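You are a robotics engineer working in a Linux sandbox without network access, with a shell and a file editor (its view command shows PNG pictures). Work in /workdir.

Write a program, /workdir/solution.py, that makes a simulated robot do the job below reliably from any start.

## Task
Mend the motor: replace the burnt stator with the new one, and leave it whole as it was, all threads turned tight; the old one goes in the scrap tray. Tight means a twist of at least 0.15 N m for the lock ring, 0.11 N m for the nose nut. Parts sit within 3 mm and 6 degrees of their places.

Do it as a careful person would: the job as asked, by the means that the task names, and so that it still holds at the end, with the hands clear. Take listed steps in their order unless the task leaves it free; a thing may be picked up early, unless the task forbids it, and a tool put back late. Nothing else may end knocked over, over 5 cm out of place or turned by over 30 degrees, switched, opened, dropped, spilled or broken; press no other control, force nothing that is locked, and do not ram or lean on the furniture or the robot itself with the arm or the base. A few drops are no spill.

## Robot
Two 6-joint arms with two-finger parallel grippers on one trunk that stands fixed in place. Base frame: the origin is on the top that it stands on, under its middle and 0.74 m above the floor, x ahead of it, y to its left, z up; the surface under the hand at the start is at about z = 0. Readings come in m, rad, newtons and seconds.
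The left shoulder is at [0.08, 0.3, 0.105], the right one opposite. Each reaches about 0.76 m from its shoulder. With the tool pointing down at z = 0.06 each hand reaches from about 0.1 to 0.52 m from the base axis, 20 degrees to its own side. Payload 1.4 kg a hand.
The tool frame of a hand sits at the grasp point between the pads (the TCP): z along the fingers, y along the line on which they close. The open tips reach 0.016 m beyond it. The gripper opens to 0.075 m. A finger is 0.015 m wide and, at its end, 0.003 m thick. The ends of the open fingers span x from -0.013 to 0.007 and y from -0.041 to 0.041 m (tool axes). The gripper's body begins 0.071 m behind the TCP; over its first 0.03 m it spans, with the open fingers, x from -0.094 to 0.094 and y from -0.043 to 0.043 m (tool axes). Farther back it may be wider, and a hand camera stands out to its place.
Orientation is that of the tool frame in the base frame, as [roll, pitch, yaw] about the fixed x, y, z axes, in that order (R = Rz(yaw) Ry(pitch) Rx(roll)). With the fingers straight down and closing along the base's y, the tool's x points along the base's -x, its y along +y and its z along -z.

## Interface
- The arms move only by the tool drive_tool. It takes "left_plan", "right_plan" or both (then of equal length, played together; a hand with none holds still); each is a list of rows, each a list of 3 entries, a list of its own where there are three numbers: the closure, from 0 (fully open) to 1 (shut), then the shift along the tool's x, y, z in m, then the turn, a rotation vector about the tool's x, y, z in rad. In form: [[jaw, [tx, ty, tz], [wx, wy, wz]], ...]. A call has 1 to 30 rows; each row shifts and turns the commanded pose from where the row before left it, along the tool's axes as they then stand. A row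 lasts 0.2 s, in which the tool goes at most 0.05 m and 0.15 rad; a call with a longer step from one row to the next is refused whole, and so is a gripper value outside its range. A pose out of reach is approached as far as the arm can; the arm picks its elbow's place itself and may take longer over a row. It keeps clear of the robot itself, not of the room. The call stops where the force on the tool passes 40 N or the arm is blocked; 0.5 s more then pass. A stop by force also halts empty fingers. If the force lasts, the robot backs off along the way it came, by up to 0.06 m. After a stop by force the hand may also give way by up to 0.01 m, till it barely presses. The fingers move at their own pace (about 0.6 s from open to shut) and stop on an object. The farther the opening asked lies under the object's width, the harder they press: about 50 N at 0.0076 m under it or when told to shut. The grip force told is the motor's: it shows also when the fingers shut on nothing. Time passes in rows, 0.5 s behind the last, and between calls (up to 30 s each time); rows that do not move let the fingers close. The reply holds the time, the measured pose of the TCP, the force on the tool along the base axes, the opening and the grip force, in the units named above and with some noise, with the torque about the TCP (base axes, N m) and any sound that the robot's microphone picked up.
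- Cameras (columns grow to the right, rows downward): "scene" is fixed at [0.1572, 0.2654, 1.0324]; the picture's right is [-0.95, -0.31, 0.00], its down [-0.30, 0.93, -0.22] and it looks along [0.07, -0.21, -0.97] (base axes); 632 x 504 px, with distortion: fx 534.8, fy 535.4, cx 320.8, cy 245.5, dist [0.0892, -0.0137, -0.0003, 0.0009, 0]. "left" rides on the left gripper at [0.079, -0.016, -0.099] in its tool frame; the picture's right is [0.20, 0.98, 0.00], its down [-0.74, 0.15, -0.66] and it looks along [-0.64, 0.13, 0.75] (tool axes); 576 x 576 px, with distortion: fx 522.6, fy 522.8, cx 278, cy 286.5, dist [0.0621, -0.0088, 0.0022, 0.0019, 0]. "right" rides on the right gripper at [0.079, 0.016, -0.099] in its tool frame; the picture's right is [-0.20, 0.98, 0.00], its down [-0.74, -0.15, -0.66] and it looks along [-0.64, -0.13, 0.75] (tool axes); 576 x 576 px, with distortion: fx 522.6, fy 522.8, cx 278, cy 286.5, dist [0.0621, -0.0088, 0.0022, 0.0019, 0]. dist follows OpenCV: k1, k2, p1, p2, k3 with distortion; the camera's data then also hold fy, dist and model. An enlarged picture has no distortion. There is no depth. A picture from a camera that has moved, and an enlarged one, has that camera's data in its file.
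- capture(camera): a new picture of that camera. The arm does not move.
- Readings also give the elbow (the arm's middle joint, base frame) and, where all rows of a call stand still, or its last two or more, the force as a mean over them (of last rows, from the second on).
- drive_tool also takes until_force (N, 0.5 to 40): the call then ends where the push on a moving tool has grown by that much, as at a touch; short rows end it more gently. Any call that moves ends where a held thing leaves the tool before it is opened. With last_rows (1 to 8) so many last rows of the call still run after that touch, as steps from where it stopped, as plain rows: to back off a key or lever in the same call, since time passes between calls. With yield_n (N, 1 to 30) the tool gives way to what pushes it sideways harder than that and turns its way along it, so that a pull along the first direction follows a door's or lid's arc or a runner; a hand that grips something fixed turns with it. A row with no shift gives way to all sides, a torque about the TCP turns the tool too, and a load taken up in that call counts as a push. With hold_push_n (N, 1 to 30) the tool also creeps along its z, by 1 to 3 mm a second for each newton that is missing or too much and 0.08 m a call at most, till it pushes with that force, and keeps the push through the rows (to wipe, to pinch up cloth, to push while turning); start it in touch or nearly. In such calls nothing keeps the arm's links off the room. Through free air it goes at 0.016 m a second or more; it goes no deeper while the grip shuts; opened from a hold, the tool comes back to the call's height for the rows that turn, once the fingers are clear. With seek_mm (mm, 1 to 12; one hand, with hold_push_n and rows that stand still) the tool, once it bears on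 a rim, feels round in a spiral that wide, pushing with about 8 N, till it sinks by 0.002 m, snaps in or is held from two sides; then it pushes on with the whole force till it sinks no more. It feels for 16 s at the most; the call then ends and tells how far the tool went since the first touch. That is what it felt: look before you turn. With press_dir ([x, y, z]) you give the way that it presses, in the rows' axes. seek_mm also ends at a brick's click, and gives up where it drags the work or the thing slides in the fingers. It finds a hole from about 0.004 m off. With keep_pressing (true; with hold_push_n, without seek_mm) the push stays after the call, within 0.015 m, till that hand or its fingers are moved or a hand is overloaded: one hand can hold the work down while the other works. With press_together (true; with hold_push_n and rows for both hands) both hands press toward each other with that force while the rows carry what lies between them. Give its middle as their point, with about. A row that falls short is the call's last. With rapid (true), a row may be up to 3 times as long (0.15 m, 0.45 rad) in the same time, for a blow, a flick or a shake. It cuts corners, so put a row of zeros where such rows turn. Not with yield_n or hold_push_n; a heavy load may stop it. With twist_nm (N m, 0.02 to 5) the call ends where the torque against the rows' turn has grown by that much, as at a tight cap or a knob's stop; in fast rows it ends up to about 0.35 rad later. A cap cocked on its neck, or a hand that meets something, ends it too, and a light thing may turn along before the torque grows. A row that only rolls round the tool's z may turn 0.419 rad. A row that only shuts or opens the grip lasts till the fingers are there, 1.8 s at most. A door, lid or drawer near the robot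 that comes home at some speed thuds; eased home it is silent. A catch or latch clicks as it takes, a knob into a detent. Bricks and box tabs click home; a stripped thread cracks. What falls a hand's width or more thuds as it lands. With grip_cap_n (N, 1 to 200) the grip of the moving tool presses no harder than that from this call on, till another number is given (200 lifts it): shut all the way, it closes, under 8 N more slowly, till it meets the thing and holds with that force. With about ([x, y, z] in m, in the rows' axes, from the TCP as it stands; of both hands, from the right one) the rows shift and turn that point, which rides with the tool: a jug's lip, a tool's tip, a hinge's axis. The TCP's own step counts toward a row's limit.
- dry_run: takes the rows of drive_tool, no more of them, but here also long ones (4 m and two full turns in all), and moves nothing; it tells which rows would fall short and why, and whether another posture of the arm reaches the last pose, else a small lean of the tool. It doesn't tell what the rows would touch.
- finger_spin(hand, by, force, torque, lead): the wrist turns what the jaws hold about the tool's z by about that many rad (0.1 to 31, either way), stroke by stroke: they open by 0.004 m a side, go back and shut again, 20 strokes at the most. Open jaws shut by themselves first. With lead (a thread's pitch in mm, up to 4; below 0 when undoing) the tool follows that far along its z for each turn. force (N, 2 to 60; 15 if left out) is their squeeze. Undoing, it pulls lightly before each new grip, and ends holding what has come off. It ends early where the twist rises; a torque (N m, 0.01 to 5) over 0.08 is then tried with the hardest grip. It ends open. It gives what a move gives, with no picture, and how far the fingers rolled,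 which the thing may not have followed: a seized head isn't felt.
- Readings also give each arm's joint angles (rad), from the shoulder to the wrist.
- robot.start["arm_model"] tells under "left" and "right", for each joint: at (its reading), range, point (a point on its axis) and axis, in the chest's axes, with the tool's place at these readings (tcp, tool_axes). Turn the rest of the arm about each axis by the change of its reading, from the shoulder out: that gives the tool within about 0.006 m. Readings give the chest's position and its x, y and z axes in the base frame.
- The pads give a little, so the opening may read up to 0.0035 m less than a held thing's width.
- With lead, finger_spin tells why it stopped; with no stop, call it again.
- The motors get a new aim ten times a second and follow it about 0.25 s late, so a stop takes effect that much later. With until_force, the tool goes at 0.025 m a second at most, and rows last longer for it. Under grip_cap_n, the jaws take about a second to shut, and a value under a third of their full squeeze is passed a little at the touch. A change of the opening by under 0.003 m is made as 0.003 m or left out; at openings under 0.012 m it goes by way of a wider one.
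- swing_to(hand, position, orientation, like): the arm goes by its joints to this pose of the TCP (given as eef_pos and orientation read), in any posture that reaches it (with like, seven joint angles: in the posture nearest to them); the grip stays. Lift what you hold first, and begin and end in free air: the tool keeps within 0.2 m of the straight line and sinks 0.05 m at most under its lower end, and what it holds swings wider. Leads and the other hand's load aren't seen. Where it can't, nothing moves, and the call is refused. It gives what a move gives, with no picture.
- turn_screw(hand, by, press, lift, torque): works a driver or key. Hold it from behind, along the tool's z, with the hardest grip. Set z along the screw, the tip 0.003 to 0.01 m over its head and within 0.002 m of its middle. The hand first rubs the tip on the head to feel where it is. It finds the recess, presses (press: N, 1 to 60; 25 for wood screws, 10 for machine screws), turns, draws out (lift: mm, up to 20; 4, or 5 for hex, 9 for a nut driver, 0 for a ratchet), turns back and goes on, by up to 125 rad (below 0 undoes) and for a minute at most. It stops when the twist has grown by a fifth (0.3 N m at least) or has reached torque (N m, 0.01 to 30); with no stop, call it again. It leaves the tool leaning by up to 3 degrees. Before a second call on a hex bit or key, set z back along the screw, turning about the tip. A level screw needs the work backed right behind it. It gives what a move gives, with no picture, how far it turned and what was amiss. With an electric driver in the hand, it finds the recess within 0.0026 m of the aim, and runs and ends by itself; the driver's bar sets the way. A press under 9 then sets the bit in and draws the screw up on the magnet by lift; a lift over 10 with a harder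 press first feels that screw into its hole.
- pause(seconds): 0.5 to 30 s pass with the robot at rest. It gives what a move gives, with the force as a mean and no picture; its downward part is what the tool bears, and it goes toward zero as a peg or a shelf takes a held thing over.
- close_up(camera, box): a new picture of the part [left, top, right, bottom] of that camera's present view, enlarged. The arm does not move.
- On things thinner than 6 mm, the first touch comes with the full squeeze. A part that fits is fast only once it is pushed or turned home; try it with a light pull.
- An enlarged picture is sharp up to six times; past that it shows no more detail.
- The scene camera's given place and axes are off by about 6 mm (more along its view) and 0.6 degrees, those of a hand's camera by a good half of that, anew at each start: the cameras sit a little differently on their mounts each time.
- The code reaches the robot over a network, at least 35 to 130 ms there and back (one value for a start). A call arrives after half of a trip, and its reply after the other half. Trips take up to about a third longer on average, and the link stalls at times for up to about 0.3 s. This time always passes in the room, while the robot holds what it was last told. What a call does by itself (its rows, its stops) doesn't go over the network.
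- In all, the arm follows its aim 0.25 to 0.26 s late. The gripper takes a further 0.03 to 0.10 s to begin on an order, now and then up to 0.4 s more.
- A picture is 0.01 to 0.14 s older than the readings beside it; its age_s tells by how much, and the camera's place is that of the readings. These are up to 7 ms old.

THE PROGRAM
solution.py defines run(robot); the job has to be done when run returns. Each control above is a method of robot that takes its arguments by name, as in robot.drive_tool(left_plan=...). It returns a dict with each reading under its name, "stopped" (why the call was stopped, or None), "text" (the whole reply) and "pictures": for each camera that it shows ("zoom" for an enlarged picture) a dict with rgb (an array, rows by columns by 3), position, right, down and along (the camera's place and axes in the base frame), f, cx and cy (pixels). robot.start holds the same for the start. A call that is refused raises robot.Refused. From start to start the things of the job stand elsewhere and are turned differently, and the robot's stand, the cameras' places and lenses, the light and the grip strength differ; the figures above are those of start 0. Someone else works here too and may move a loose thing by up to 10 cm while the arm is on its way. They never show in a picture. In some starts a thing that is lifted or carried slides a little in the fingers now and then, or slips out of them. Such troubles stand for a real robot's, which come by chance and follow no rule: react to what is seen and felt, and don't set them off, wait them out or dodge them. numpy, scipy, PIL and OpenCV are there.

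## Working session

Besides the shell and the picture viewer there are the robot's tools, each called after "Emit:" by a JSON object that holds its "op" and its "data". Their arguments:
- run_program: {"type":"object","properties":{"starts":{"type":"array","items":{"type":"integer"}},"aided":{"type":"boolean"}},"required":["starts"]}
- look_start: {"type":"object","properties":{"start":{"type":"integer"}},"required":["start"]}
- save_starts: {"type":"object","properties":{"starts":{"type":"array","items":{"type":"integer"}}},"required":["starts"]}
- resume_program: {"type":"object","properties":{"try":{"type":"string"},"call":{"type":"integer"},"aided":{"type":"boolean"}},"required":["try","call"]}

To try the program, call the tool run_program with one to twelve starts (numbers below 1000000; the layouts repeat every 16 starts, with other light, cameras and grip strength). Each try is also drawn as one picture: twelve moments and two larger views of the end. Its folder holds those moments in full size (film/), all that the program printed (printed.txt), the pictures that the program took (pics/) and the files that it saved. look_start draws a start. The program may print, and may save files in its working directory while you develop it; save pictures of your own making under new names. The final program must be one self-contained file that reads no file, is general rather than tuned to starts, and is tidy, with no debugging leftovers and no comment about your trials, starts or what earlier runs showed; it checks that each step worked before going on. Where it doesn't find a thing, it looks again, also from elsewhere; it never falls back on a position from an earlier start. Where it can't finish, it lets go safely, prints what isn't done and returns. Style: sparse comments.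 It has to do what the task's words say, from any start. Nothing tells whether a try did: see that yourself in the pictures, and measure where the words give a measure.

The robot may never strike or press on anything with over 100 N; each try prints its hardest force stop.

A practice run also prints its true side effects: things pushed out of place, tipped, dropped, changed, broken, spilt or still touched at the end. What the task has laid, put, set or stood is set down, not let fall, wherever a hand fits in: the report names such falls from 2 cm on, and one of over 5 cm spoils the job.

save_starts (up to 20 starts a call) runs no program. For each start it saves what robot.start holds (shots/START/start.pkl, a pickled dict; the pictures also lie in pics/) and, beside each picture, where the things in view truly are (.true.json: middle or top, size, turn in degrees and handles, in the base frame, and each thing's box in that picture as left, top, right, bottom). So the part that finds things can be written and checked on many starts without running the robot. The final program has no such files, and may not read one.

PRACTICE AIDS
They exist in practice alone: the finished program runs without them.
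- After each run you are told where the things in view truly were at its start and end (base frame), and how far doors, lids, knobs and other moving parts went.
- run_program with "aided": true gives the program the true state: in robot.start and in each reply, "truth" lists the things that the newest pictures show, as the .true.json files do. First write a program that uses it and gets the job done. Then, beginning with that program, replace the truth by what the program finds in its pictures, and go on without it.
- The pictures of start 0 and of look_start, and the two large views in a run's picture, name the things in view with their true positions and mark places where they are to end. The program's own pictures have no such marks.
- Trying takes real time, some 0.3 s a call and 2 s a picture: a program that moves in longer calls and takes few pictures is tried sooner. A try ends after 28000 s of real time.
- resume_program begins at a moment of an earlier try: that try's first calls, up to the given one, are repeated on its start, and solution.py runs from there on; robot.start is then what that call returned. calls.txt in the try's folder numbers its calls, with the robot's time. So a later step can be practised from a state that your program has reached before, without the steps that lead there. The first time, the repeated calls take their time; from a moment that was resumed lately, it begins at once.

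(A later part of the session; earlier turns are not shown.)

```bash
cd /workdir; grep -v ' fit(' runs/020_start19/say.txt | cut -c1-210
```

```text
#0 t0 survey()
#4 t2  learn_seat(.) -> False  
#7 t4  learn_seat(.) -> True  
#22 t12  plate True [-1.2 -0.2  0.5 -0.8 -1.1 -0. ] [283.3 142.7  44. ]
#25 t14  plate True [ 0.6  0.2 -0.1  0.5 -0.7 -0. ] [285.1 143.6  44. ]
#28 t18  plate True [-0.4  0.3  0.3 -0.3  0.1 -0.1] [289.6 137.7  44.1]
#31 t21  plate True [-0.   0.3 -0.1  0.  -0.1  0.7] [290.1 137.5  44.8]
#31 t21  search(stator [136.3 212.1])
#34 t28   sight(stator . [136.3 212.1] 0.12) -> T[134.7 211.7   2.3] tilt 0 yaw 0  {[0.136, 0.209] z0.0 yaw -159.0 tilt 0 n34}
#34 t28 take_off(nut)
#37 t32  level_on_shaft(nut .) -> 0.07839  {[0.29, 0.134] z0.078 yaw -135.0 tilt 0 n37}
#37 t32  unscrew(nut)
#41 t37   shut(nut T[290.1 137.3  78. ] tilt 0 yaw -147 200) -> None | tcp[-0.4 -1.4 95.9] r-1.95 l0.00 w21.4 foot[ 0.6 -0.9 78. ] hold[ 1.1  0.  17.9] 0.1 tw-0.12 
#42 t43   twirl(1.95 0.002) -> False | tcp[ 0.6  1.  95.5] r1.92 l0.01 w21.1 foot[ 0.3  0.2 77.6] hold[ 1.1  0.  17.9] 0.1 tw-0.05 
#44 t45   comes_away(0.07878) -> False | tcp[ 1.1  1.3 95.7] r1.93 l0.02 w21.1 foot[ 0.7  0.5 77.8] hold[ 1.1  0.  17.9] 0.1 tw0.03 
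#49 t52   shut(nut T[290.1 137.4  78.8] tilt 0 yaw -147 200) -> None | tcp[-0.  -1.1 97.7] r-1.95 l0.00 w21.4 foot[ 0.6 -0.9 78.8] hold[ 0.7  0.  18.9] 0.1 tw0.04 
#50 t58   twirl(1.95 0.002) -> False | tcp[ 0.6  0.6 97.5] r1.93 l0.01 w21.4 foot[ 0.3  0.1 78.5] hold[ 0.7  0.  18.9] 0.1 tw-0.06 
#52 t60   comes_away(0.07955) -> False | tcp[ 1.   1.4 97.4] r1.93 l0.01 w21.4 foot[ 0.7  1.1 78.4] hold[ 0.7  0.  18.9] 0.1 tw0.04 
#57 t67   shut(nut T[290.1 137.4  79.5] tilt 0 yaw -147 200) -> None | tcp[-0.7 -1.5 96.8] r-1.95 l0.00 w21.4 foot[ 0.6 -0.9 79.6] hold[ 1.4  0.  17.3] 0.2 tw-0.04 
#58 t73   twirl(1.95 0.002) -> False | tcp[ 0.8  1.6 96.7] r1.93 l0.01 w21.4 foot[ 0.5  0.4 79.4] hold[ 1.4  0.  17.3] 0.2 tw-0.07 
#60 t75   comes_away(0.08033) -> False | tcp[ 1.   1.9 96.3] r1.93 l0.01 w21.4 foot[ 0.7  0.8 79. ] hold[ 1.4  0.  17.3] 0.2 tw-0.04 
#65 t82   shut(nut T[290.1 137.4  80.3] tilt 0 yaw -147 200) -> None | tcp[-0.8 -1.9 97.9] r-1.95 l0.00 w21.6 foot[ 0.7 -1.  80.3] hold[ 1.7  0.  17.6] 0.1 tw0.01 
#66 t88   twirl(1.95 0.002) -> False | tcp[ 0.6  1.4 97.9] r1.92 l0.02 w21.6 foot[ 0.2  0.1 80.3] hold[ 1.7  0.  17.6] 0.1 tw-0.06 
#68 t90   comes_away(0.0811) -> False | tcp[ 1.2  2.5 97.8] r1.93 l0.02 w21.6 foot[ 0.7  1.2 80.2] hold[ 1.7  0.  17.6] 0.1 tw0.03 
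#73 t97   shut(nut T[290.1 137.5  81.1] tilt 0 yaw -147 200) -> None | tcp[-1.4 -2.2 99.5] r-1.95 l0.00 w21.6 foot[ 0.7 -1.  81.1] hold[ 2.4  0.  18.4] 0.1 tw0.02 
#74 t103   twirl(1.95 0.002) -> False | tcp[ 1.5  2.8 99.3] r1.92 l0.01 w21.1 foot[ 0.9  0.7 80.9] hold[ 2.4  0.  18.4] 0.1 tw-0.07 
#76 t105   comes_away(0.08187) -> False | tcp[ 1.7  3.5 98.8] r1.92 l0.02 w21.1 foot[ 1.   1.6 80.4] hold[ 2.4  0.  18.4] 0.1 tw-0.02 
#81 t111   shut(nut T[290.1 137.5  81.9] tilt 0 yaw -147 200) -> None | tcp[  0.   -1.5 100.8] r-1.95 l-0.00 w21.6 foot[ 0.7 -1.1 81.9] hold[ 0.8  0.  18.9] -0.0 tw0.04 
#82 t118   twirl(1.95 0.002) -> False | tcp[  0.    0.3 100.2] r1.93 l0.01 w21.4 foot[-0.2 -0.2 81.3] hold[ 0.8  0.  18.9] -0.0 tw-0.05 
#84 t119   comes_away(0.08265) -> False | tcp[  0.5   0.7 100.2] r1.93 l0.01 w21.4 foot[ 0.4  0.2 81.3] hold[ 0.8  0.  18.9] -0.0 tw0.02 
#89 t126   shut(nut T[290.1 137.5  82.6] tilt 0 yaw -147 200) -> None | tcp[ -1.5  -2.  100.9] r-1.95 l0.00 w21.4 foot[ 0.5 -0.9 82.6] hold[ 2.4  0.  18.2] 0.1 tw-0.01 
#90 t133   twirl(1.95 0.002) -> False | tcp[  1.1   2.2 100.5] r1.92 l0.01 w21.4 foot[ 0.5  0.1 82.2] hold[ 2.4  0.  18.2] 0.1 tw-0.08 
#92 t134   comes_away(0.08342) -> False | tcp[  1.5   3.  100.5] r1.92 l0.01 w21.4 foot[ 0.9  1.  82.2] hold[ 2.4  0.  18.2] 0.1 tw0.05 
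#97 t142   shut(nut T[290.1 137.5  83.4] tilt 0 yaw -147 200) -> None | tcp[ -0.7  -1.7 102.3] r-1.95 l0.00 w21.6 foot[ 0.6 -0.9 83.4] hold[ 1.5  0.  18.8] 0.1 tw-0.02 
#98 t148   twirl(1.95 0.002) -> False | tcp[  0.6   1.3 102.1] r1.92 l0.01 w21.6 foot[ 0.2  0.  83.2] hold[ 1.5  0.  18.8] 0.1 tw-0.07 
#100 t150   comes_away(0.08419) -> False | tcp[  0.9   2.1 101.7] r1.92 l0.02 w21.6 foot[ 0.4  0.9 82.9] hold[ 1.5  0.  18.8] 0.1 tw0.04 
#105 t158   shut(nut T[290.1 137.5  84.2] tilt 0 yaw -147 200) -> None | tcp[ -1.3  -2.2 103.2] r-1.95 l0.00 w21.6 foot[ 0.6 -1.  84.2] hold[ 2.3  0.  19. ] 0.0 tw0.01 
#106 t164   twirl(1.95 0.002) -> False | tcp[  0.9   2.4 103. ] r1.92 l0.01 w21.4 foot[ 0.3  0.3 83.9] hold[ 2.3  0.  19. ] 0.0 tw-0.09 
#108 t165   comes_away(0.08496) -> False | tcp[  1.    3.1 102.7] r1.92 l0.02 w21.1 foot[ 0.5  1.2 83.6] hold[ 2.3  0.  19. ] 0.0 tw-0.04 
#113 t172   shut(nut T[290.1 137.5  85. ] tilt 0 yaw -147 200) -> None | tcp[ -1.4  -2.  103.3] r-1.95 l-0.00 w21.6 foot[ 0.6 -0.9 85. ] hold[ 2.3  0.  18.4] -0.0 tw-0.03 
#114 t178   twirl(1.95 0.002) -> False | tcp[  0.3   2.1 104.8] r1.93 l0.00 w21.6 foot[-0.3 -0.  86.4] hold[ 2.3  0.  18.4] -0.0 tw-0.04 
#115 t179   comes_away(0.08574) -> True | tcp[ -1.3   3.3 113.5] r1.93 l0.01 w21.6 foot[-1.9  1.2 95.1] hold[ 2.3  0.  18.4] -0.0 tw0.04 
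#116 t180  park(nut)
#125 t188   sight(nut . [252.6 247.3] 0.02) -> T[251.1 247.   -2.1] tilt 0 yaw 0  {[0.252, 0.244] z0.0 yaw -29.0 tilt 0 n125}
#125 t188   set_down(nut T[252.9 249.   18.4] tilt 0 yaw -84 0.043) -> None | tcp[-41.5 111.6  41. ] r1.94 l0.01 w42.5 tw0.01 
#125 t188 take_off(washer)
#127 t195  level_on_shaft(washer .) -> 0.06838  {[0.29, 0.134] z0.07 yaw -135.0 tilt 0 n127}
#130 t198  shut(washer T[290.4 137.1  69.6] tilt 0 yaw -36 25) -> None | tcp[ 1.2 -0.7 85.7] r-0.01 l-0.00 w23.5 foot[ 0.1  0.1 69.6] hold[ 1.3  0.  16.1] -0.2 tw0.03 
#131 t200  park(washer)
#139 t207   sight(washer . [341.2 282.9] 0.02) -> T[340.5 283.5  -2.5] tilt 0 yaw 0  {[0.341, 0.281] z0.0 yaw -103.0 tilt 0 n139}
#139 t207   set_down(washer T[341.2 283.2  16.1] tilt 0 yaw 177 0.045) -> None | tcp[ 49.7 145.9  43.5] r-0.01 l-0.01 w44.6 tw-0.01 
#139 t207 take_off(propeller)
#141 t211  level_on_shaft(propeller .) -> 0.06047  {[0.29, 0.134] z0.06 yaw -135.0 tilt 0 n141}
#144 t214  shut(propeller T[290.2 137.2  60. ] tilt 0 yaw 46 25) -> None | tcp[ 0.7 -0.1 76.4] r1.42 l0.00 w23.0 foot[ 0.4 -0.4 60. ] hold[ 0.4  0.  16.4] 0.2 tw0.02 
#145 t216  park(propeller)
#153 t224   sight(propeller . [414.6 227.7] 0.02) -> T[413.1 228.9   0.5] tilt 0 yaw 99  {[0.414, 0.226] z0.0 yaw -81.0 tilt 0 n153}
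#153 t224   set_down(propeller T[413.1 228.9  16.4] tilt 0 yaw -80 0.044) -> None | tcp[126.5  91.4  43.6] r1.94 l0.01 w43.9 tw-0.04 
#153 t224 take_off(bell)
#157 t234  level_on_shaft(bell .) -> 0.023  {[0.29, 0.134] z0.023 yaw -135.0 tilt 0 n157}
#160 t238  shut(bell T[290.4 137.   23. ] tilt 0 yaw -35 25) -> None | tcp[ 0.3 -1.1 46.5] r-0.01 l-0.01 w52.8 foot[-0.4 -0.5 23. ] hold[ 0.8  0.  23.5] -0.3 tw-0.02 
#161 t240  park(bell)
#170 t248   sight(bell . [311.7 373.7] 0.02) -> T[311.  374.7  -0.9] tilt 1 yaw 0  {[0.312, 0.373] z0.0 yaw -83.0 tilt 0 n170}
#170 t248   set_down(bell T[310.3 374.7  23.6] tilt 0 yaw -163 0.074) -> None | tcp[ 20.8 236.3  51.5] r-0.01 l-0.01 w73.7 tw-0.02 
#170 t248 take_off(spacer)
#173 t254  level_on_shaft(spacer .) -> 0.04349  {[0.29, 0.134] z0.046 yaw -135.0 tilt 0 n173}
#176 t257  ** Mishap in shut(spacer T[290.5 136.9  43.5] tilt 0 yaw -36 25): the fingers missed the brass spacer | tcp[-0.5  0.1 58.7] r-0.00 l-0.01 w26.4 tw0.00
#176 t257 recover(spacer)
#179 t259  level_on_shaft(spacer .) -> 0.04594  {[0.29, 0.134] z0.046 yaw -135.0 tilt 0 n179}
#179 t259 take_off(spacer)
#181 t260  level_on_shaft(spacer .) -> 0.0437  {[0.29, 0.134] z0.046 yaw -135.0 tilt 0 n181}
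#184 t263  ** Mishap in shut(spacer T[290.5 136.9  45.6] tilt 0 yaw -35 25): the fingers missed the brass spacer | tcp[ 0.6 -1.  60.6] r0.00 l0.00 w26.4 tw0.07
#184 t263 recover(spacer)
#187 t265  level_on_shaft(spacer .) -> 0.04442  {[0.29, 0.134] z0.046 yaw -135.0 tilt 0 n187}
#187 t265 take_off(spacer)
#189 t266  level_on_shaft(spacer .) -> 0.04488  {[0.29, 0.134] z0.046 yaw -135.0 tilt 0 n189}
#192 t270  shut(spacer T[290.5 136.8  45.6] tilt 0 yaw -35 25) -> None | tcp[ 0.5 -0.7 62. ] r-0.01 l-0.00 w14.6 foot[-0.1 -0.1 45.6] hold[ 0.8  0.  16.4] -0.2 tw0.01 
#193 t272  park(spacer)
#202 t281   sight(spacer . [388.3 396.7] 0.02) -> T[388.9 398.9  -2.6] tilt 0 yaw 0  {[0.388, 0.395] z0.0 yaw -86.0 tilt 0 n202}
#202 t281   set_down(spacer T[386.9 397.5  16.5] tilt 0 yaw -163 0.036) -> None | tcp[ 98.1 256.3  44.6] r0.00 l-0.01 w35.8 tw-0.01 
#202 t281 take_off(ring)
#205 t285  level_on_shaft(ring .) -> 0.03381  {[0.29, 0.134] z0.036 yaw -135.0 tilt 0 n205}
#205 t285  unscrew(ring)
#209 t290   ** Mishap in shut(ring T[290.7 136.6  33.8] tilt 0 yaw -147 200): the fingers missed the lock ring | tcp[-1.6 -1.9 51.4] r-1.95 l0.00 w39.8 tw-0.05
#209 t290 recover(ring)
#212 t296  level_on_shaft(ring .) -> 0.0362  {[0.29, 0.134] z0.036 yaw -135.0 tilt 0 n212}
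#212 t296 take_off(ring)
#214 t297  level_on_shaft(ring .) -> 0.03644  {[0.29, 0.134] z0.036 yaw -135.0 tilt 0 n214}
#214 t297  unscrew(ring)
#218 t302   shut(ring T[290.8 136.6  36. ] tilt 0 yaw -147 200) -> None | tcp[-0.9 -1.5 53.3] r-1.95 l0.00 w26.6 foot[ 0.5 -0.8 36. ] hold[ 1.6  0.  17.3] 0.0 tw0.00 
#219 t308   twirl(1.95 0.002) -> False | tcp[-0.5  1.2 53. ] r1.92 l0.01 w26.4 foot[-0.9 -0.3 35.8] hold[ 1.6  0.  17.3] 0.0 tw-0.06 
#221 t310   comes_away(0.03678) -> False | tcp[-0.1  1.4 52.9] r1.93 l0.01 w26.4 foot[-0.6 -0.  35.7] hold[ 1.6  0.  17.3] 0.0 tw0.03 
#226 t317   shut(ring T[290.8 136.5  36.8] tilt 0 yaw -147 200) -> None | tcp[-0.7 -1.8 55. ] r-1.95 l0.00 w26.6 foot[ 0.7 -1.1 36.8] hold[ 1.6  0.  18.2] 0.0 tw0.00 
#227 t323   twirl(1.95 0.002) -> False | tcp[-0.2  0.9 55.1] r1.93 l-0.00 w26.6 foot[-0.6 -0.6 36.8] hold[ 1.6  0.  18.2] 0.0 tw-0.03 
#229 t325   comes_away(0.03756) -> False | tcp[ 0.1  1.3 54.7] r1.93 l0.00 w26.6 foot[-0.4 -0.2 36.4] hold[ 1.6  0.  18.2] 0.0 tw0.06 
#234 t332   shut(ring T[290.9 136.5  37.5] tilt 0 yaw -147 200) -> None | tcp[ 0.1 -1.  55.9] r-1.95 l-0.00 w26.6 foot[ 0.5 -0.8 37.6] hold[ 0.4  0.  18.4] -0.1 tw-0.02 
#235 t338   twirl(1.95 0.002) -> False | tcp[-0.5  0.2 56. ] r1.92 l0.00 w26.6 foot[-0.6 -0.1 37.6] hold[ 0.4  0.  18.4] -0.1 tw-0.04 
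#237 t340   comes_away(0.03833) -> False | tcp[-0.2  0.4 55.5] r1.92 l0.00 w26.6 foot[-0.3  0.1 37.1] hold[ 0.4  0.  18.4] -0.1 tw0.06 
#242 t347   shut(ring T[290.8 136.5  38.3] tilt 0 yaw -147 200) -> None | tcp[ 0.3 -1.  55.8] r-1.95 l-0.00 w26.2 foot[ 0.6 -0.9 38.3] hold[ 0.3  0.  17.5] -0.0 tw0.03 
#243 t353   twirl(1.95 0.002) -> False | tcp[-0.4  0.3 55.4] r1.93 l-0.00 w25.9 foot[-0.5  0.  37.9] hold[ 0.3  0.  17.5] -0.0 tw-0.07 
#245 t355   comes_away(0.0391) -> False | tcp[-0.2  0.5 55.2] r1.92 l-0.00 w25.9 foot[-0.3  0.2 37.7] hold[ 0.3  0.  17.5] -0.0 tw0.04 
#250 t362   shut(ring T[290.8 136.6  39.1] tilt 0 yaw -147 200) -> None | tcp[ 0.1 -1.6 56.6] r-1.95 l0.00 w25.7 foot[ 0.8 -1.3 39.1] hold[ 0.8  0.  17.5] 0.0 tw0.03 
#251 t368   twirl(1.95 0.002) -> False | tcp[ 0.3  0.8 56.7] r1.93 l-0.00 w25.7 foot[-0.   0.1 39.2] hold[ 0.8  0.  17.5] 0.0 tw-0.02 
#252 t369   comes_away(0.03988) -> True | tcp[-1.8  2.  65.3] r1.94 l0.00 w25.7 foot[-2.2  1.3 47.8] hold[ 0.8  0.  17.5] 0.0 tw-0.01 
#253 t371  park(ring)
#262 t380   sight(ring . [237.6 398.9] 0.02) -> T[234.7 400.3  -3.6] tilt 0 yaw 0  {[0.239, 0.399] z0.0 yaw -39.0 tilt 0 n262}
#262 t380   set_down(ring T[235.2 396.5  17.6] tilt 0 yaw -40 0.048) -> None | tcp[-51.6 264.7  42.6] r1.92 l0.01 w47.5 tw0.03 
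#262 t380 take_off(stator)
#266 t390  level_on_shaft(stator .) -> 0.02162  {[0.29, 0.134] z0.022 yaw -135.0 tilt 0 n266}
#269 t394  shut(stator T[290.8 136.5  22. ] tilt 0 yaw -35 25) -> None | tcp[ 1.4 -0.4 37.4] r-0.00 l-0.00 w40.8 foot[ 0.3  0.4 22. ] hold[ 1.4  0.  15.4] -0.1 tw0.02 
#270 t395  scrap(stator)
#270 t395   search(. [246. -26.])
#273 t397    sight(. . [246. -26.] 0.12) -> T[244. -26.   0.] tilt 0 yaw 52  
#276 t400   sight(. . [244. -26.] 0.03) -> T[248. -24.   0.] tilt 0 yaw 56  
#282 t404   sight(stator . [241.7 -27.6] 0.02) -> T[237.3 -25.9   7.4] tilt 0 yaw 0  {[0.236, -0.026] z0.004 yaw -144.0 tilt 0 n282}
#282 t404   set_down(stator T[244.1 -26.1  21.1] tilt 8 yaw 142 0.0536) -> None | tcp[ -52.2 -159.5   53.6] r0.38 l0.14 w53.3 tw0.00 
#282 t404 put_on(stator)
#282 t404  fetch(stator)
#282 t404   pick(stator .)
#284 t406    !! dry_run ["left hand would fall short: row 14, 15, 16, 18 (row 14: the arm would meet the robot's body; short by 0.007 m and 0.0 rad; no clear posture reaches the last pose from here; it does wit
#285 t406    !! dry_run ["left hand would fall short: row 14, 15, 16, 19 (row 14: the arm would meet the robot's body; short by 0.004 m and 0.0 rad; no clear posture reaches the last pose from here; it does wit
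#286 t406    !! dry_run ["left hand would fall short: row 15, 16, 17, 18 (row 15: the arm would meet the robot's body; short by 0.02 m and 0.0 rad; no clear posture reaches the last pose from here; it does with
#287 t406    !! dry_run ["left hand would fall short: row 15, 16, 19 (row 15: the arm would meet the robot's body; short by 0.029 m and 0.0 rad; no clear posture reaches the last pose from here; it does with th
#288 t406    !! dry_run ["left hand would fall short: row 18 (row 18: the arm would meet the robot's body; short by 0.005 m and 0.0 rad; another posture of the arm reaches the last pose)"]
#289 t406    !! dry_run ["left hand would fall short: row 17, 18, 21 (row 17: the arm would meet the robot's body; short by 0.021 m and 0.0 rad; no clear posture reaches the last pose from here; it does with th
#292 t410    sight(stator . [134.6 211.7] 0.02) -> T[133.8 210.5   2.4] tilt 0 yaw 0  {[0.136, 0.209] z0.0 yaw -159.0 tilt 0 n292}
#294 t411    sight(stator . [133.8 210.5] 0.02) -> T[136.6 210.3  -2.8] tilt 0 yaw -0  {[0.136, 0.209] z0.0 yaw -159.0 tilt 0 n294}
#297 t415    shut(stator T[136.6 210.3  -2.8] tilt 0 yaw -0 25) -> None | tcp[-153.8   72.9   14.8] r0.59 l-0.00 w41.0 foot[-154.4   73.1   -2.8] hold[ 0.6  0.  17.6] 0.1 tw0.01 
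#298 t416  offer(stator)
#300 t419   measure() -> None | tcp[  0.9  -1.1 116.6] r-0.01 l0.01 w40.8 foot[ 1.2 -1.5 95.8] hold[-0.3 -0.1 20.8] 0.1 tw0.04 
#303 t421   measure() -> None | tcp[-0.4  0.5 78.2] r-0.01 l0.01 w40.8 foot[-1.3  0.7 60. ] hold[ 1.  -0.3 18.2] 0.1 tw-0.03 
#307 t425   press(0.041) -> None | tcp[ 1.1 -0.3 55.4] r-0.00 l0.00 w40.8 foot[ 0.1  0.  37.2] hold[ 1.  -0.3 18.2] 0.1 tw-0.04 
#308 t426   press(0.022) -> None | tcp[ 1.3 -0.2 39.1] r-0.00 l0.00 w40.8 foot[ 0.3  0.1 20.9] hold[ 1.  -0.3 18.2] 0.1 tw0.01 
#312 t428  level_on_shaft(stator .) -> 0.0212  {[0.29, 0.135] z0.022 yaw -176.0 tilt 0 n312}
#312 t428 put_on(ring)
#312 t428  fetch(ring)
#312 t428   pick(ring .)
#316 t435    sight(ring . [234.7 400.2] 0.02) -> T[236.7 400.7  -2.9] tilt 0 yaw -0  {[0.239, 0.399] z0.0 yaw -39.0 tilt 0 n316}
#318 t436    sight(ring . [236.7 400.7] 0.02) -> T[236.9 400.4  -2.9] tilt 0 yaw -0  {[0.239, 0.399] z0.0 yaw -39.0 tilt 0 n318}
#321 t440    shut(ring T[236.9 400.4  -2.9] tilt 0 yaw -0 25) -> None | tcp[-56.  263.3  15.4] r1.17 l-0.01 w26.4 foot[-56.2 263.7  -2.9] hold[-0.5  0.  18.2] -0.7 tw-0.03 
#322 t441  offer(ring)
#324 t444   plate True [ 1.  -0.8  1.1 -0.1 -0.   0.3] [290.7 136.5  44.7]
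#324 t444   measure() -> None | tcp[  1.9  -0.1 117.7] r1.95 l-0.02 w26.4 foot[  1.2  -1.3 101. ] hold[ 1.   0.5 16.6] -0.4 tw-0.04 
#327 t446   measure() -> None | tcp[ 1.2  0.8 74. ] r1.94 l-0.01 w26.4 foot[ 0.5 -1.1 59.4] hold[ 1.9  0.3 14.6] -0.6 tw0.01 
#331 t450   press(0.03975) -> None | tcp[ 0.8  0.5 55.6] r1.94 l-0.03 w26.2 foot[ 0.  -1.6 41. ] hold[ 1.9  0.3 14.6] -0.6 tw0.02 
#331 t450  screw_on(ring)
#332 t457   twirl(-1.95 -0.004) -> False | tcp[ 0.4 -1.  55.1] r-1.94 l-0.02 w26.2 foot[ 2.4 -0.3 40.5] hold[ 1.9  0.3 14.6] -0.6 tw0.08 
#334 t459   comes_away(0.0405) -> False | tcp[-0.1 -1.6 55.3] r-1.95 l-0.01 w25.9 foot[ 1.9 -0.9 40.7] hold[ 1.9  0.3 14.6] -0.6 tw0.07 
#340 t467   shut(ring T[290.6 136.6  39. ] tilt 0 yaw 76 35) -> None | tcp[ 1.1  1.6 56.1] r1.95 l0.00 w26.4 foot[ 0.8 -0.2 39. ] hold[ 1.8  0.  17.1] 0.1 tw-0.03 
#341 t474   twirl(-1.95 -0.002) -> False | tcp[-0.3 -1.5 55.6] r-1.93 l0.00 w25.7 foot[ 1.2 -0.6 38.4] hold[ 1.8  0.  17.1] 0.1 tw0.04 
#347 t482   shut(ring T[290.6 136.6  38.2] tilt 0 yaw 76 35) -> None | tcp[ 0.8  1.  55.9] r1.95 l0.00 w26.4 foot[ 0.6 -0.1 38.2] hold[ 1.2  0.  17.7] 0.1 tw0.00 
#348 t488   twirl(-1.95 -0.002) -> False | tcp[-0.3 -1.9 55. ] r-1.93 l0.01 w25.7 foot[ 0.6 -1.4 37.2] hold[ 1.2  0.  17.7] 0.1 tw0.09 
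#354 t496   shut(ring T[290.5 136.6  37.4] tilt 0 yaw 76 35) -> None | tcp[ 1.   1.3 55.3] r1.95 l0.00 w26.4 foot[ 0.8 -0.2 37.4] hold[ 1.6  0.  17.8] 0.1 tw-0.04 
#355 t503   twirl(-1.95 -0.002) -> False | tcp[ 0.4 -0.7 54.5] r-1.94 l0.00 w25.9 foot[ 1.7  0.  36.7] hold[ 1.6  0.  17.8] 0.1 tw0.09 
#361 t511   shut(ring T[290.5 136.6  36.7] tilt 0 yaw 76 35) -> None | tcp[ 0.9  1.4 53.6] r1.95 l0.00 w26.4 foot[ 0.6 -0.1 36.7] hold[ 1.7  0.  16.9] 0.1 tw0.01 
#362 t519   twirl(-1.95 -0.002) -> False | tcp[-0.8 -2.1 53.1] r-1.93 l0.00 w25.7 foot[ 0.6 -1.4 36.2] hold[ 1.7  0.  16.9] 0.1 tw0.07 
#368 t527   shut(ring T[290.5 136.6  36. ] tilt 0 yaw 76 35) -> None | tcp[ 1.1  1.9 52.9] r1.95 l0.00 w26.4 foot[ 0.6 -0.2 36. ] hold[ 2.1  0.  16.9] 0.1 tw-0.03 
#369 t528   !! drive_tool ['stopped in row 3 (left hand): the torque grew by the amount asked; the commanded pose is now the measured one']
#369 t528   twirl(-1.95 -0.002) -> True | tcp[ 1.7  1.2 52.9] r1.77 l0.00 w25.7 foot[ 0.9 -0.7 36. ] hold[ 2.1  0.  16.9] 0.1 tw-0.19 
#375 t534   shut(ring T[290.6 136.5  36. ] tilt 0 yaw -12 200) -> None | tcp[ 0.5 -0.1 54.1] r0.40 l-0.00 w26.2 foot[ 0.   0.1 36. ] hold[ 0.5  0.  18.1] -0.0 tw0.05 
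#382 t542   tighten(ring) -> True | tcp[ 0.5  0.  54.1] r0.28 l0.01 w26.2 foot[ 0.2  0.1 35.9] hold[ 0.5  0.  18.1] -0.0 tw0.34 
#385 t543  level_on_shaft(ring .) -> 0.03569  {[0.29, 0.134] z0.036 yaw -85.0 tilt 0 n385}
#385 t543 put_on(spacer)
#385 t543  fetch(spacer)
#385 t543   pick(spacer .)
#389 t548    sight(spacer . [388.8 398.9] 0.02) -> T[388.  399.5  -4.4] tilt 0 yaw -0  {[0.388, 0.395] z0.0 yaw -86.0 tilt 0 n389}
#391 t549    sight(spacer . [388.  399.5] 0.02) -> T[387.8 400.2  -3.3] tilt 0 yaw 0  {[0.388, 0.395] z0.0 yaw -86.0 tilt 0 n391}
#394 t553    shut(spacer T[387.8 400.2  -3.3] tilt 0 yaw 0 25) -> None | tcp[ 98.1 265.9  17.2] r-0.02 l0.00 w14.4 foot[ 96.7 265.7  -3.3] hold[ 1.5  0.  20.5] 0.0 tw0.01 
#395 t554  offer(spacer)
#397 t557   measure() -> None | tcp[  1.6  -0.2 120.3] r0.00 l0.01 w14.4 foot[ 1.2 -0.  98.8] hold[ 0.5 -0.  21.4] -0.5 tw0.00 
#401 t561   press(0.083) -> None | tcp[  2.5  -1.5 101.4] r0.00 l-0.00 w14.4 foot[ 2.  -1.2 80. ] hold[ 0.5 -0.  21.4] -0.5 tw0.03 
#402 t562   press(0.0456) -> None | tcp[ 2.1 -1.4 63.8] r0.00 l0.00 w14.2 foot[ 1.8 -1.1 42.3] hold[ 0.5 -0.  21.4] -0.5 tw0.01 
#406 t565  level_on_shaft(spacer .) -> 0.0434  {[0.289, 0.135] z0.046 yaw -147.0 tilt 0 n406}
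#406 t565  ** Mishap in put_on(spacer): the brass spacer is not home | tcp[-0.1  0.3 73.3] r0.00 l0.00 w36.0 tw-0.04
#406 t565 recover(spacer)
#409 t566  level_on_shaft(spacer .) -> 0.04378  {[0.289, 0.135] z0.046 yaw -147.0 tilt 0 n409}
#409 t566 put_on(spacer)
#412 t568  level_on_shaft(spacer .) -> 0.04338  {[0.289, 0.135] z0.046 yaw -147.0 tilt 0 n412}
#412 t568  ** Mishap in put_on(spacer): the brass spacer is not home | tcp[ 0.7 -0.1 78.3] r0.00 l0.00 w36.0 tw-0.01
#412 t568 recover(spacer)
#415 t570  level_on_shaft(spacer .) -> 0.04531  {[0.289, 0.135] z0.046 yaw -147.0 tilt 0 n415}
#415 t570 put_on(spacer)
#418 t571  level_on_shaft(spacer .) -> 0.04525  {[0.289, 0.135] z0.046 yaw -147.0 tilt 0 n418}
#418 t571 put_on(bell)
#418 t571  fetch(bell)
#418 t571   pick(bell .)
#422 t576    sight(bell . [311.  374.5] 0.02) -> T[310.4 374.6  -1.6] tilt 1 yaw -0  {[0.313, 0.371] z0.0 yaw -84.0 tilt 0 n422}
#424 t577    sight(bell . [310.4 374.4] 0.02) -> T[310.7 374.6  -1.1] tilt 1 yaw 0  {[0.313, 0.371] z0.0 yaw -84.0 tilt 0 n424}
#427 t580    shut(bell T[310.7 374.6  -1.1] tilt 1 yaw 0 25) -> None | tcp[ 20.2 237.2  23.2] r0.01 l-0.00 w52.8 foot[ 20.2 237.1  -1.1] hold[-0.1  0.  24.3] -0.4 tw0.04 
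#428 t581  offer(bell)
#430 t584   measure() -> None | tcp[ -0.4  -0.9 122.4] r0.01 l0.01 w52.8 foot[-1.1 -1.  98.2] hold[ 0.7 -0.3 24.3] -0.2 tw0.01 
#433 t587   measure() -> None | tcp[ 0.4 -0.2 89.2] r0.00 l-0.00 w52.8 foot[-0.3 -0.2 64.9] hold[ 0.5 -0.4 24.3] -0.3 tw-0.02 
#437 t590   press(0.0515) -> None | tcp[ 1.1 -0.1 72.9] r-0.00 l-0.00 w52.8 foot[ 0.5 -0.  48.6] hold[ 0.5 -0.4 24.3] -0.3 tw0.01 
#438 t591   press(0.023) -> None | tcp[ 1.4 -0.3 46.8] r-0.00 l-0.01 w52.8 foot[ 0.6 -0.3 22.5] hold[ 0.5 -0.4 24.3] -0.3 tw0.00 
#442 t594  level_on_shaft(bell .) -> 0.02209  {[0.29, 0.135] z0.023 yaw -137.0 tilt 0 n442}
#442 t594 put_on(propeller)
#442 t594  fetch(propeller)
#442 t594   pick(propeller .)
#446 t600    sight(propeller . [413.1 228.9] 0.02) -> T[413.2 229.3   0.6] tilt 0 yaw 99  {[0.414, 0.226] z0.0 yaw -81.0 tilt 0 n446}
#448 t602    sight(propeller . [413.2 229.3] 0.02) -> T[413.2 229.2   1.2] tilt 0 yaw 99  {[0.414, 0.226] z0.0 yaw -81.0 tilt 0 n448}
#451 t606    shut(propeller T[413.2 229.2   1.2] tilt 0 yaw 99 25) -> None | tcp[124.3  92.8  17.2] r-1.22 l-0.00 w23.0 foot[124.3  93.    1.2] hold[ 0.2  0.  16. ] -0.1 tw0.00 
#452 t607  offer(propeller)
#454 t612   measure() -> None | tcp[  0.5   1.3 114.8] r1.40 l-0.01 w23.0 foot[-0.6  0.9 99.6] hold[ 0.9  0.4 15.1] 0.4 tw-0.04 
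#458 t616   press(0.083) -> None | tcp[ 0.4  0.4 96.6] r1.41 l0.00 w23.0 foot[-0.4  0.1 81.5] hold[ 0.9  0.4 15.1] 0.4 tw0.02 
#459 t617   press(0.06) -> None | tcp[ 1.4  0.2 76. ] r1.41 l0.01 w23.0 foot[ 0.6 -0.1 60.9] hold[ 0.9  0.4 15.1] 0.4 tw0.03 
#463 t619  level_on_shaft(propeller .) -> 0.06055  {[0.29, 0.135] z0.06 yaw 45.0 tilt 0 n463}
#463 t619 put_on(washer)
#463 t619  fetch(washer)
#463 t619   pick(washer .)
#466 t623    sight(washer . [340.5 283.5] 0.02) -> T[340.8 283.9  -2.6] tilt 0 yaw -0  {[0.341, 0.281] z0.0 yaw -103.0 tilt 0 n466}
#468 t624    sight(washer . [340.8 283.9] 0.02) -> T[341.3 283.7  -2.9] tilt 0 yaw 0  {[0.341, 0.281] z0.0 yaw -103.0 tilt 0 n468}
#471 t628    shut(washer T[341.3 283.7  -2.9] tilt 0 yaw 0 25) -> None | tcp[ 52.4 149.7  16.1] r-0.02 l0.01 w23.5 foot[ 50.8 150.   -2.9] hold[ 1.7  0.  19. ] 0.3 tw-0.03 
#472 t629  offer(washer)
#474 t632   measure() -> None | tcp[ -0.6  -0.2 118.4] r0.01 l0.01 w23.5 foot[-1.3  0.1 98.8] hold[ 1.  -0.2 19.5] -0.3 tw0.00 
#478 t635   press(0.083) -> None | tcp[  2.9  -1.6 100.2] r-0.00 l0.00 w23.5 foot[ 2.1 -1.2 80.7] hold[ 1.  -0.2 19.5] -0.3 tw-0.02 
#479 t636   press(0.0696) -> None | tcp[ 2.2 -0.9 87.6] r-0.00 l-0.00 w23.5 foot[ 1.3 -0.5 68. ] hold[ 1.  -0.2 19.5] -0.3 tw0.00 
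#483 t638  level_on_shaft(washer .) -> 0.06795  {[0.29, 0.135] z0.07 yaw -158.0 tilt 0 n483}
#483 t638 put_on(nut)
#483 t638  fetch(nut)
#483 t638   pick(nut .)
#486 t644    sight(nut . [251. 247.] 0.02) -> T[251.  246.8   0.1] tilt 0 yaw -0  {[0.252, 0.244] z0.0 yaw -29.0 tilt 0 n486}
#488 t645    sight(nut . [251.1 246.9] 0.02) -> T[251.5 246.2   0.3] tilt 0 yaw -0  {[0.252, 0.244] z0.0 yaw -29.0 tilt 0 n488}
#491 t649    shut(nut T[251.5 246.2   0.3] tilt 0 yaw -0 25) -> None | tcp[-39.2 108.8  15.9] r1.18 l-0.00 w21.8 foot[-38.8 109.3   0.3] hold[-0.8  0.  15.6] 0.0 tw0.00 
#492 t650  offer(nut)
#494 t653   measure() -> None | tcp[ -0.9   1.3 116.1] r1.95 l-0.00 w21.8 foot[-1.   2.3 99.6] hold[-1.   0.4 16.5] 0.4 tw-0.01 
#498 t656   press(0.0855) -> None | tcp[  0.9  -1.2 102.7] r1.96 l0.00 w21.6 foot[ 0.8 -0.1 86.1] hold[-1.   0.4 16.5] 0.4 tw0.05 
#498 t656  screw_on(nut)
#499 t662   twirl(-1.95 -0.004) -> False | tcp[  2.5   1.4 101.8] r-1.95 l0.00 w21.6 foot[ 2.   0.2 85.3] hold[-1.   0.4 16.5] 0.4 tw0.04 
#501 t664   comes_away(0.0853) -> False | tcp[  2.6   1.4 102.4] r-1.95 l0.01 w21.6 foot[ 2.1  0.2 85.9] hold[-1.   0.4 16.5] 0.4 tw0.03 
#507 t672   shut(nut T[290.6 136.6  84.7] tilt 0 yaw 76 35) -> None | tcp[  0.5   0.9 103.1] r1.95 l0.00 w21.6 foot[ 0.3 -0.1 84.7] hold[ 1.   0.  18.3] 0.1 tw0.00 
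#508 t678   twirl(-1.95 -0.002) -> False | tcp[  0.8   0.2 102.3] r-1.94 l-0.00 w21.4 foot[ 1.7  0.5 83.9] hold[ 1.   0.  18.3] 0.1 tw0.05 
#514 t687   shut(nut T[290.6 136.6  84. ] tilt 0 yaw 76 35) -> None | tcp[  1.5   2.  102.4] r1.95 l0.00 w21.1 foot[ 1.1 -0.3 84. ] hold[ 2.3  0.  18.5] 0.0 tw0.05 
#515 t693   twirl(-1.95 -0.002) -> False | tcp[ -0.3  -1.2 102.1] r-1.93 l-0.00 w21.1 foot[ 1.7 -0.1 83.6] hold[ 2.3  0.  18.5] 0.0 tw0.09 
#521 t701   shut(nut T[290.6 136.7  83.2] tilt 0 yaw 76 35) -> None | tcp[  1.    1.7 101.4] r1.95 l-0.00 w21.1 foot[ 0.6 -0.2 83.2] hold[ 1.8  0.  18.2] -0.1 tw0.00 
#522 t709   twirl(-1.95 -0.002) -> False | tcp[  0.2  -1.  101.3] r-1.94 l-0.01 w21.1 foot[ 2.  -0.2 83.1] hold[ 1.8  0.  18.2] -0.1 tw0.07 
#528 t717   shut(nut T[290.6 136.7  82.4] tilt 0 yaw 76 35) -> None | tcp[  1.1   2.6 100.7] r1.95 l-0.00 w21.4 foot[ 0.6 -0.1 82.4] hold[ 2.8  0.  18.3] -0.0 tw0.02 
#529 t725   twirl(-1.95 -0.002) -> False | tcp[ -0.4  -0.9 100.2] r-1.94 l0.00 w21.4 foot[ 2.1  0.3 81.9] hold[ 2.8  0.  18.3] -0.0 tw0.06 
#535 t733   shut(nut T[290.6 136.7  81.6] tilt 0 yaw 76 35) -> None | tcp[  1.2   2.5 100.3] r1.95 l-0.00 w21.1 foot[ 0.7 -0.2 81.6] hold[ 2.7  0.  18.7] -0.0 tw-0.02 
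#536 t741   twirl(-1.95 -0.002) -> False | tcp[-0.5 -1.2 99.7] r-1.93 l0.00 w21.1 foot[ 1.9 -0.1 81.1] hold[ 2.7  0.  18.7] -0.0 tw0.03 
#542 t749   shut(nut T[290.5 136.7  80.8] tilt 0 yaw 76 35) -> None | tcp[ 0.8  2.3 99.2] r1.95 l0.00 w21.4 foot[ 0.3 -0.1 80.9] hold[ 2.4  0.  18.4] 0.0 tw-0.02 
#543 t757   twirl(-1.95 -0.002) -> False | tcp[-0.3 -0.7 98.4] r-1.93 l0.00 w21.4 foot[ 1.9  0.3 80. ] hold[ 2.4  0.  18.4] 0.0 tw0.08 
#549 t765   shut(nut T[290.5 136.8  80.1] tilt 0 yaw 76 35) -> None | tcp[ 1.1  2.  97.8] r1.95 l0.00 w21.1 foot[ 0.7 -0.2 80.1] hold[ 2.2  0.  17.8] 0.1 tw0.05 
#550 t772   twirl(-1.95 -0.002) -> False | tcp[-0.6 -0.6 97.2] r-1.94 l0.00 w21.1 foot[ 1.5  0.3 79.4] hold[ 2.2  0.  17.8] 0.1 tw0.08 
#556 t780   shut(nut T[290.5 136.8  79.3] tilt 0 yaw 76 35) -> None | tcp[ 1.1  2.4 98. ] r1.95 l0.00 w21.6 foot[ 0.6 -0.1 79.3] hold[ 2.6  0.  18.7] 0.1 tw-0.02 
#557 t787   twirl(-1.95 -0.002) -> False | tcp[-0.2 -0.7 97.3] r-1.94 l0.00 w21.4 foot[ 2.1  0.4 78.6] hold[ 2.6  0.  18.7] 0.1 tw0.08 
#563 t795   shut(nut T[290.5 136.8  78.5] tilt 0 yaw 76 35) -> None | tcp[ 1.   2.5 97.6] r1.95 l0.00 w21.1 foot[ 0.4 -0.1 78.5] hold[ 2.6  0.  19. ] 0.1 tw0.01 
#564 t801   !! drive_tool ['stopped in row 19 (left hand): the torque grew by the amount asked; the commanded pose is now the measured one']
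#564 t801   twirl(-1.95 -0.002) -> True | tcp[ 2.3 -2.7 97.2] r-0.59 l0.03 w21.1 foot[ 1.6 -0.7 78.1] hold[ 2.6  0.  19. ] 0.1 tw-0.14 
#570 t807   shut(nut T[290.5 136.8  78. ] tilt 0 yaw -12 200) -> None | tcp[ 0.4  0.3 95.9] r0.41 l-0.00 w21.1 foot[ 0.1  0.3 78. ] hold[ 0.3  0.  17.9] -0.2 tw-0.11 
#580 t818   tighten(nut) -> True | tcp[ 0.2 -0.1 96.1] r0.22 l-0.00 w20.9 foot[-0.1 -0.1 78.2] hold[ 0.3  0.  17.9] -0.2 tw0.28 
#583 t820  level_on_shaft(nut .) -> 0.08036  {[0.29, 0.134] z0.078 yaw -3.0 tilt 0 n583}
#583 t820  ** Mishap in put_on(nut): the nose nut is not home | tcp[  0.3  -0.5 123.5] r0.23 l-0.01 w43.0 tw-0.03
#583 t820 recover(nut)
#586 t822  level_on_shaft(nut .) -> 0.07843  {[0.29, 0.134] z0.078 yaw -3.0 tilt 0 n586}
#586 t822 put_on(nut)
#586 t822  screw_on(nut)
#590 t828   shut(nut T[290.6 136.8  78. ] tilt 0 yaw 76 35) -> None | tcp[ 1.3  1.3 96.8] r1.95 l0.00 w21.6 foot[ 1.1 -0.3 78. ] hold[ 1.6  0.  18.8] 0.1 tw-0.06 
#591 t829   !! drive_tool ['stopped in row 3 (left hand): the torque grew by the amount asked; the commanded pose is now the measured one']
#591 t829   twirl(-1.95 -0.002) -> True | tcp[ 1.2  0.4 96.8] r1.77 l0.00 w21.1 foot[ 0.5 -1.  78. ] hold[ 1.6  0.  18.8] 0.1 tw-0.22 
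#597 t835   shut(nut T[290.6 136.7  78. ] tilt 0 yaw -12 200) -> None | tcp[ 1.1  0.  96.1] r0.40 l-0.00 w21.6 foot[ 0.1  0.4 78. ] hold[ 1.   0.  18.1] -0.1 tw-0.01 
#605 t844   tighten(nut) -> True | tcp[ 1.5 -0.1 96.2] r0.24 l-0.00 w20.9 foot[ 0.5  0.2 78.1] hold[ 1.   0.  18.1] -0.1 tw0.28 
#608 t846  level_on_shaft(nut .) -> 0.07846  {[0.29, 0.134] z0.078 yaw -3.0 tilt 0 n608}
#608 t846 retire()
#610 t849 real 1149 cpu 28 calls 610
```

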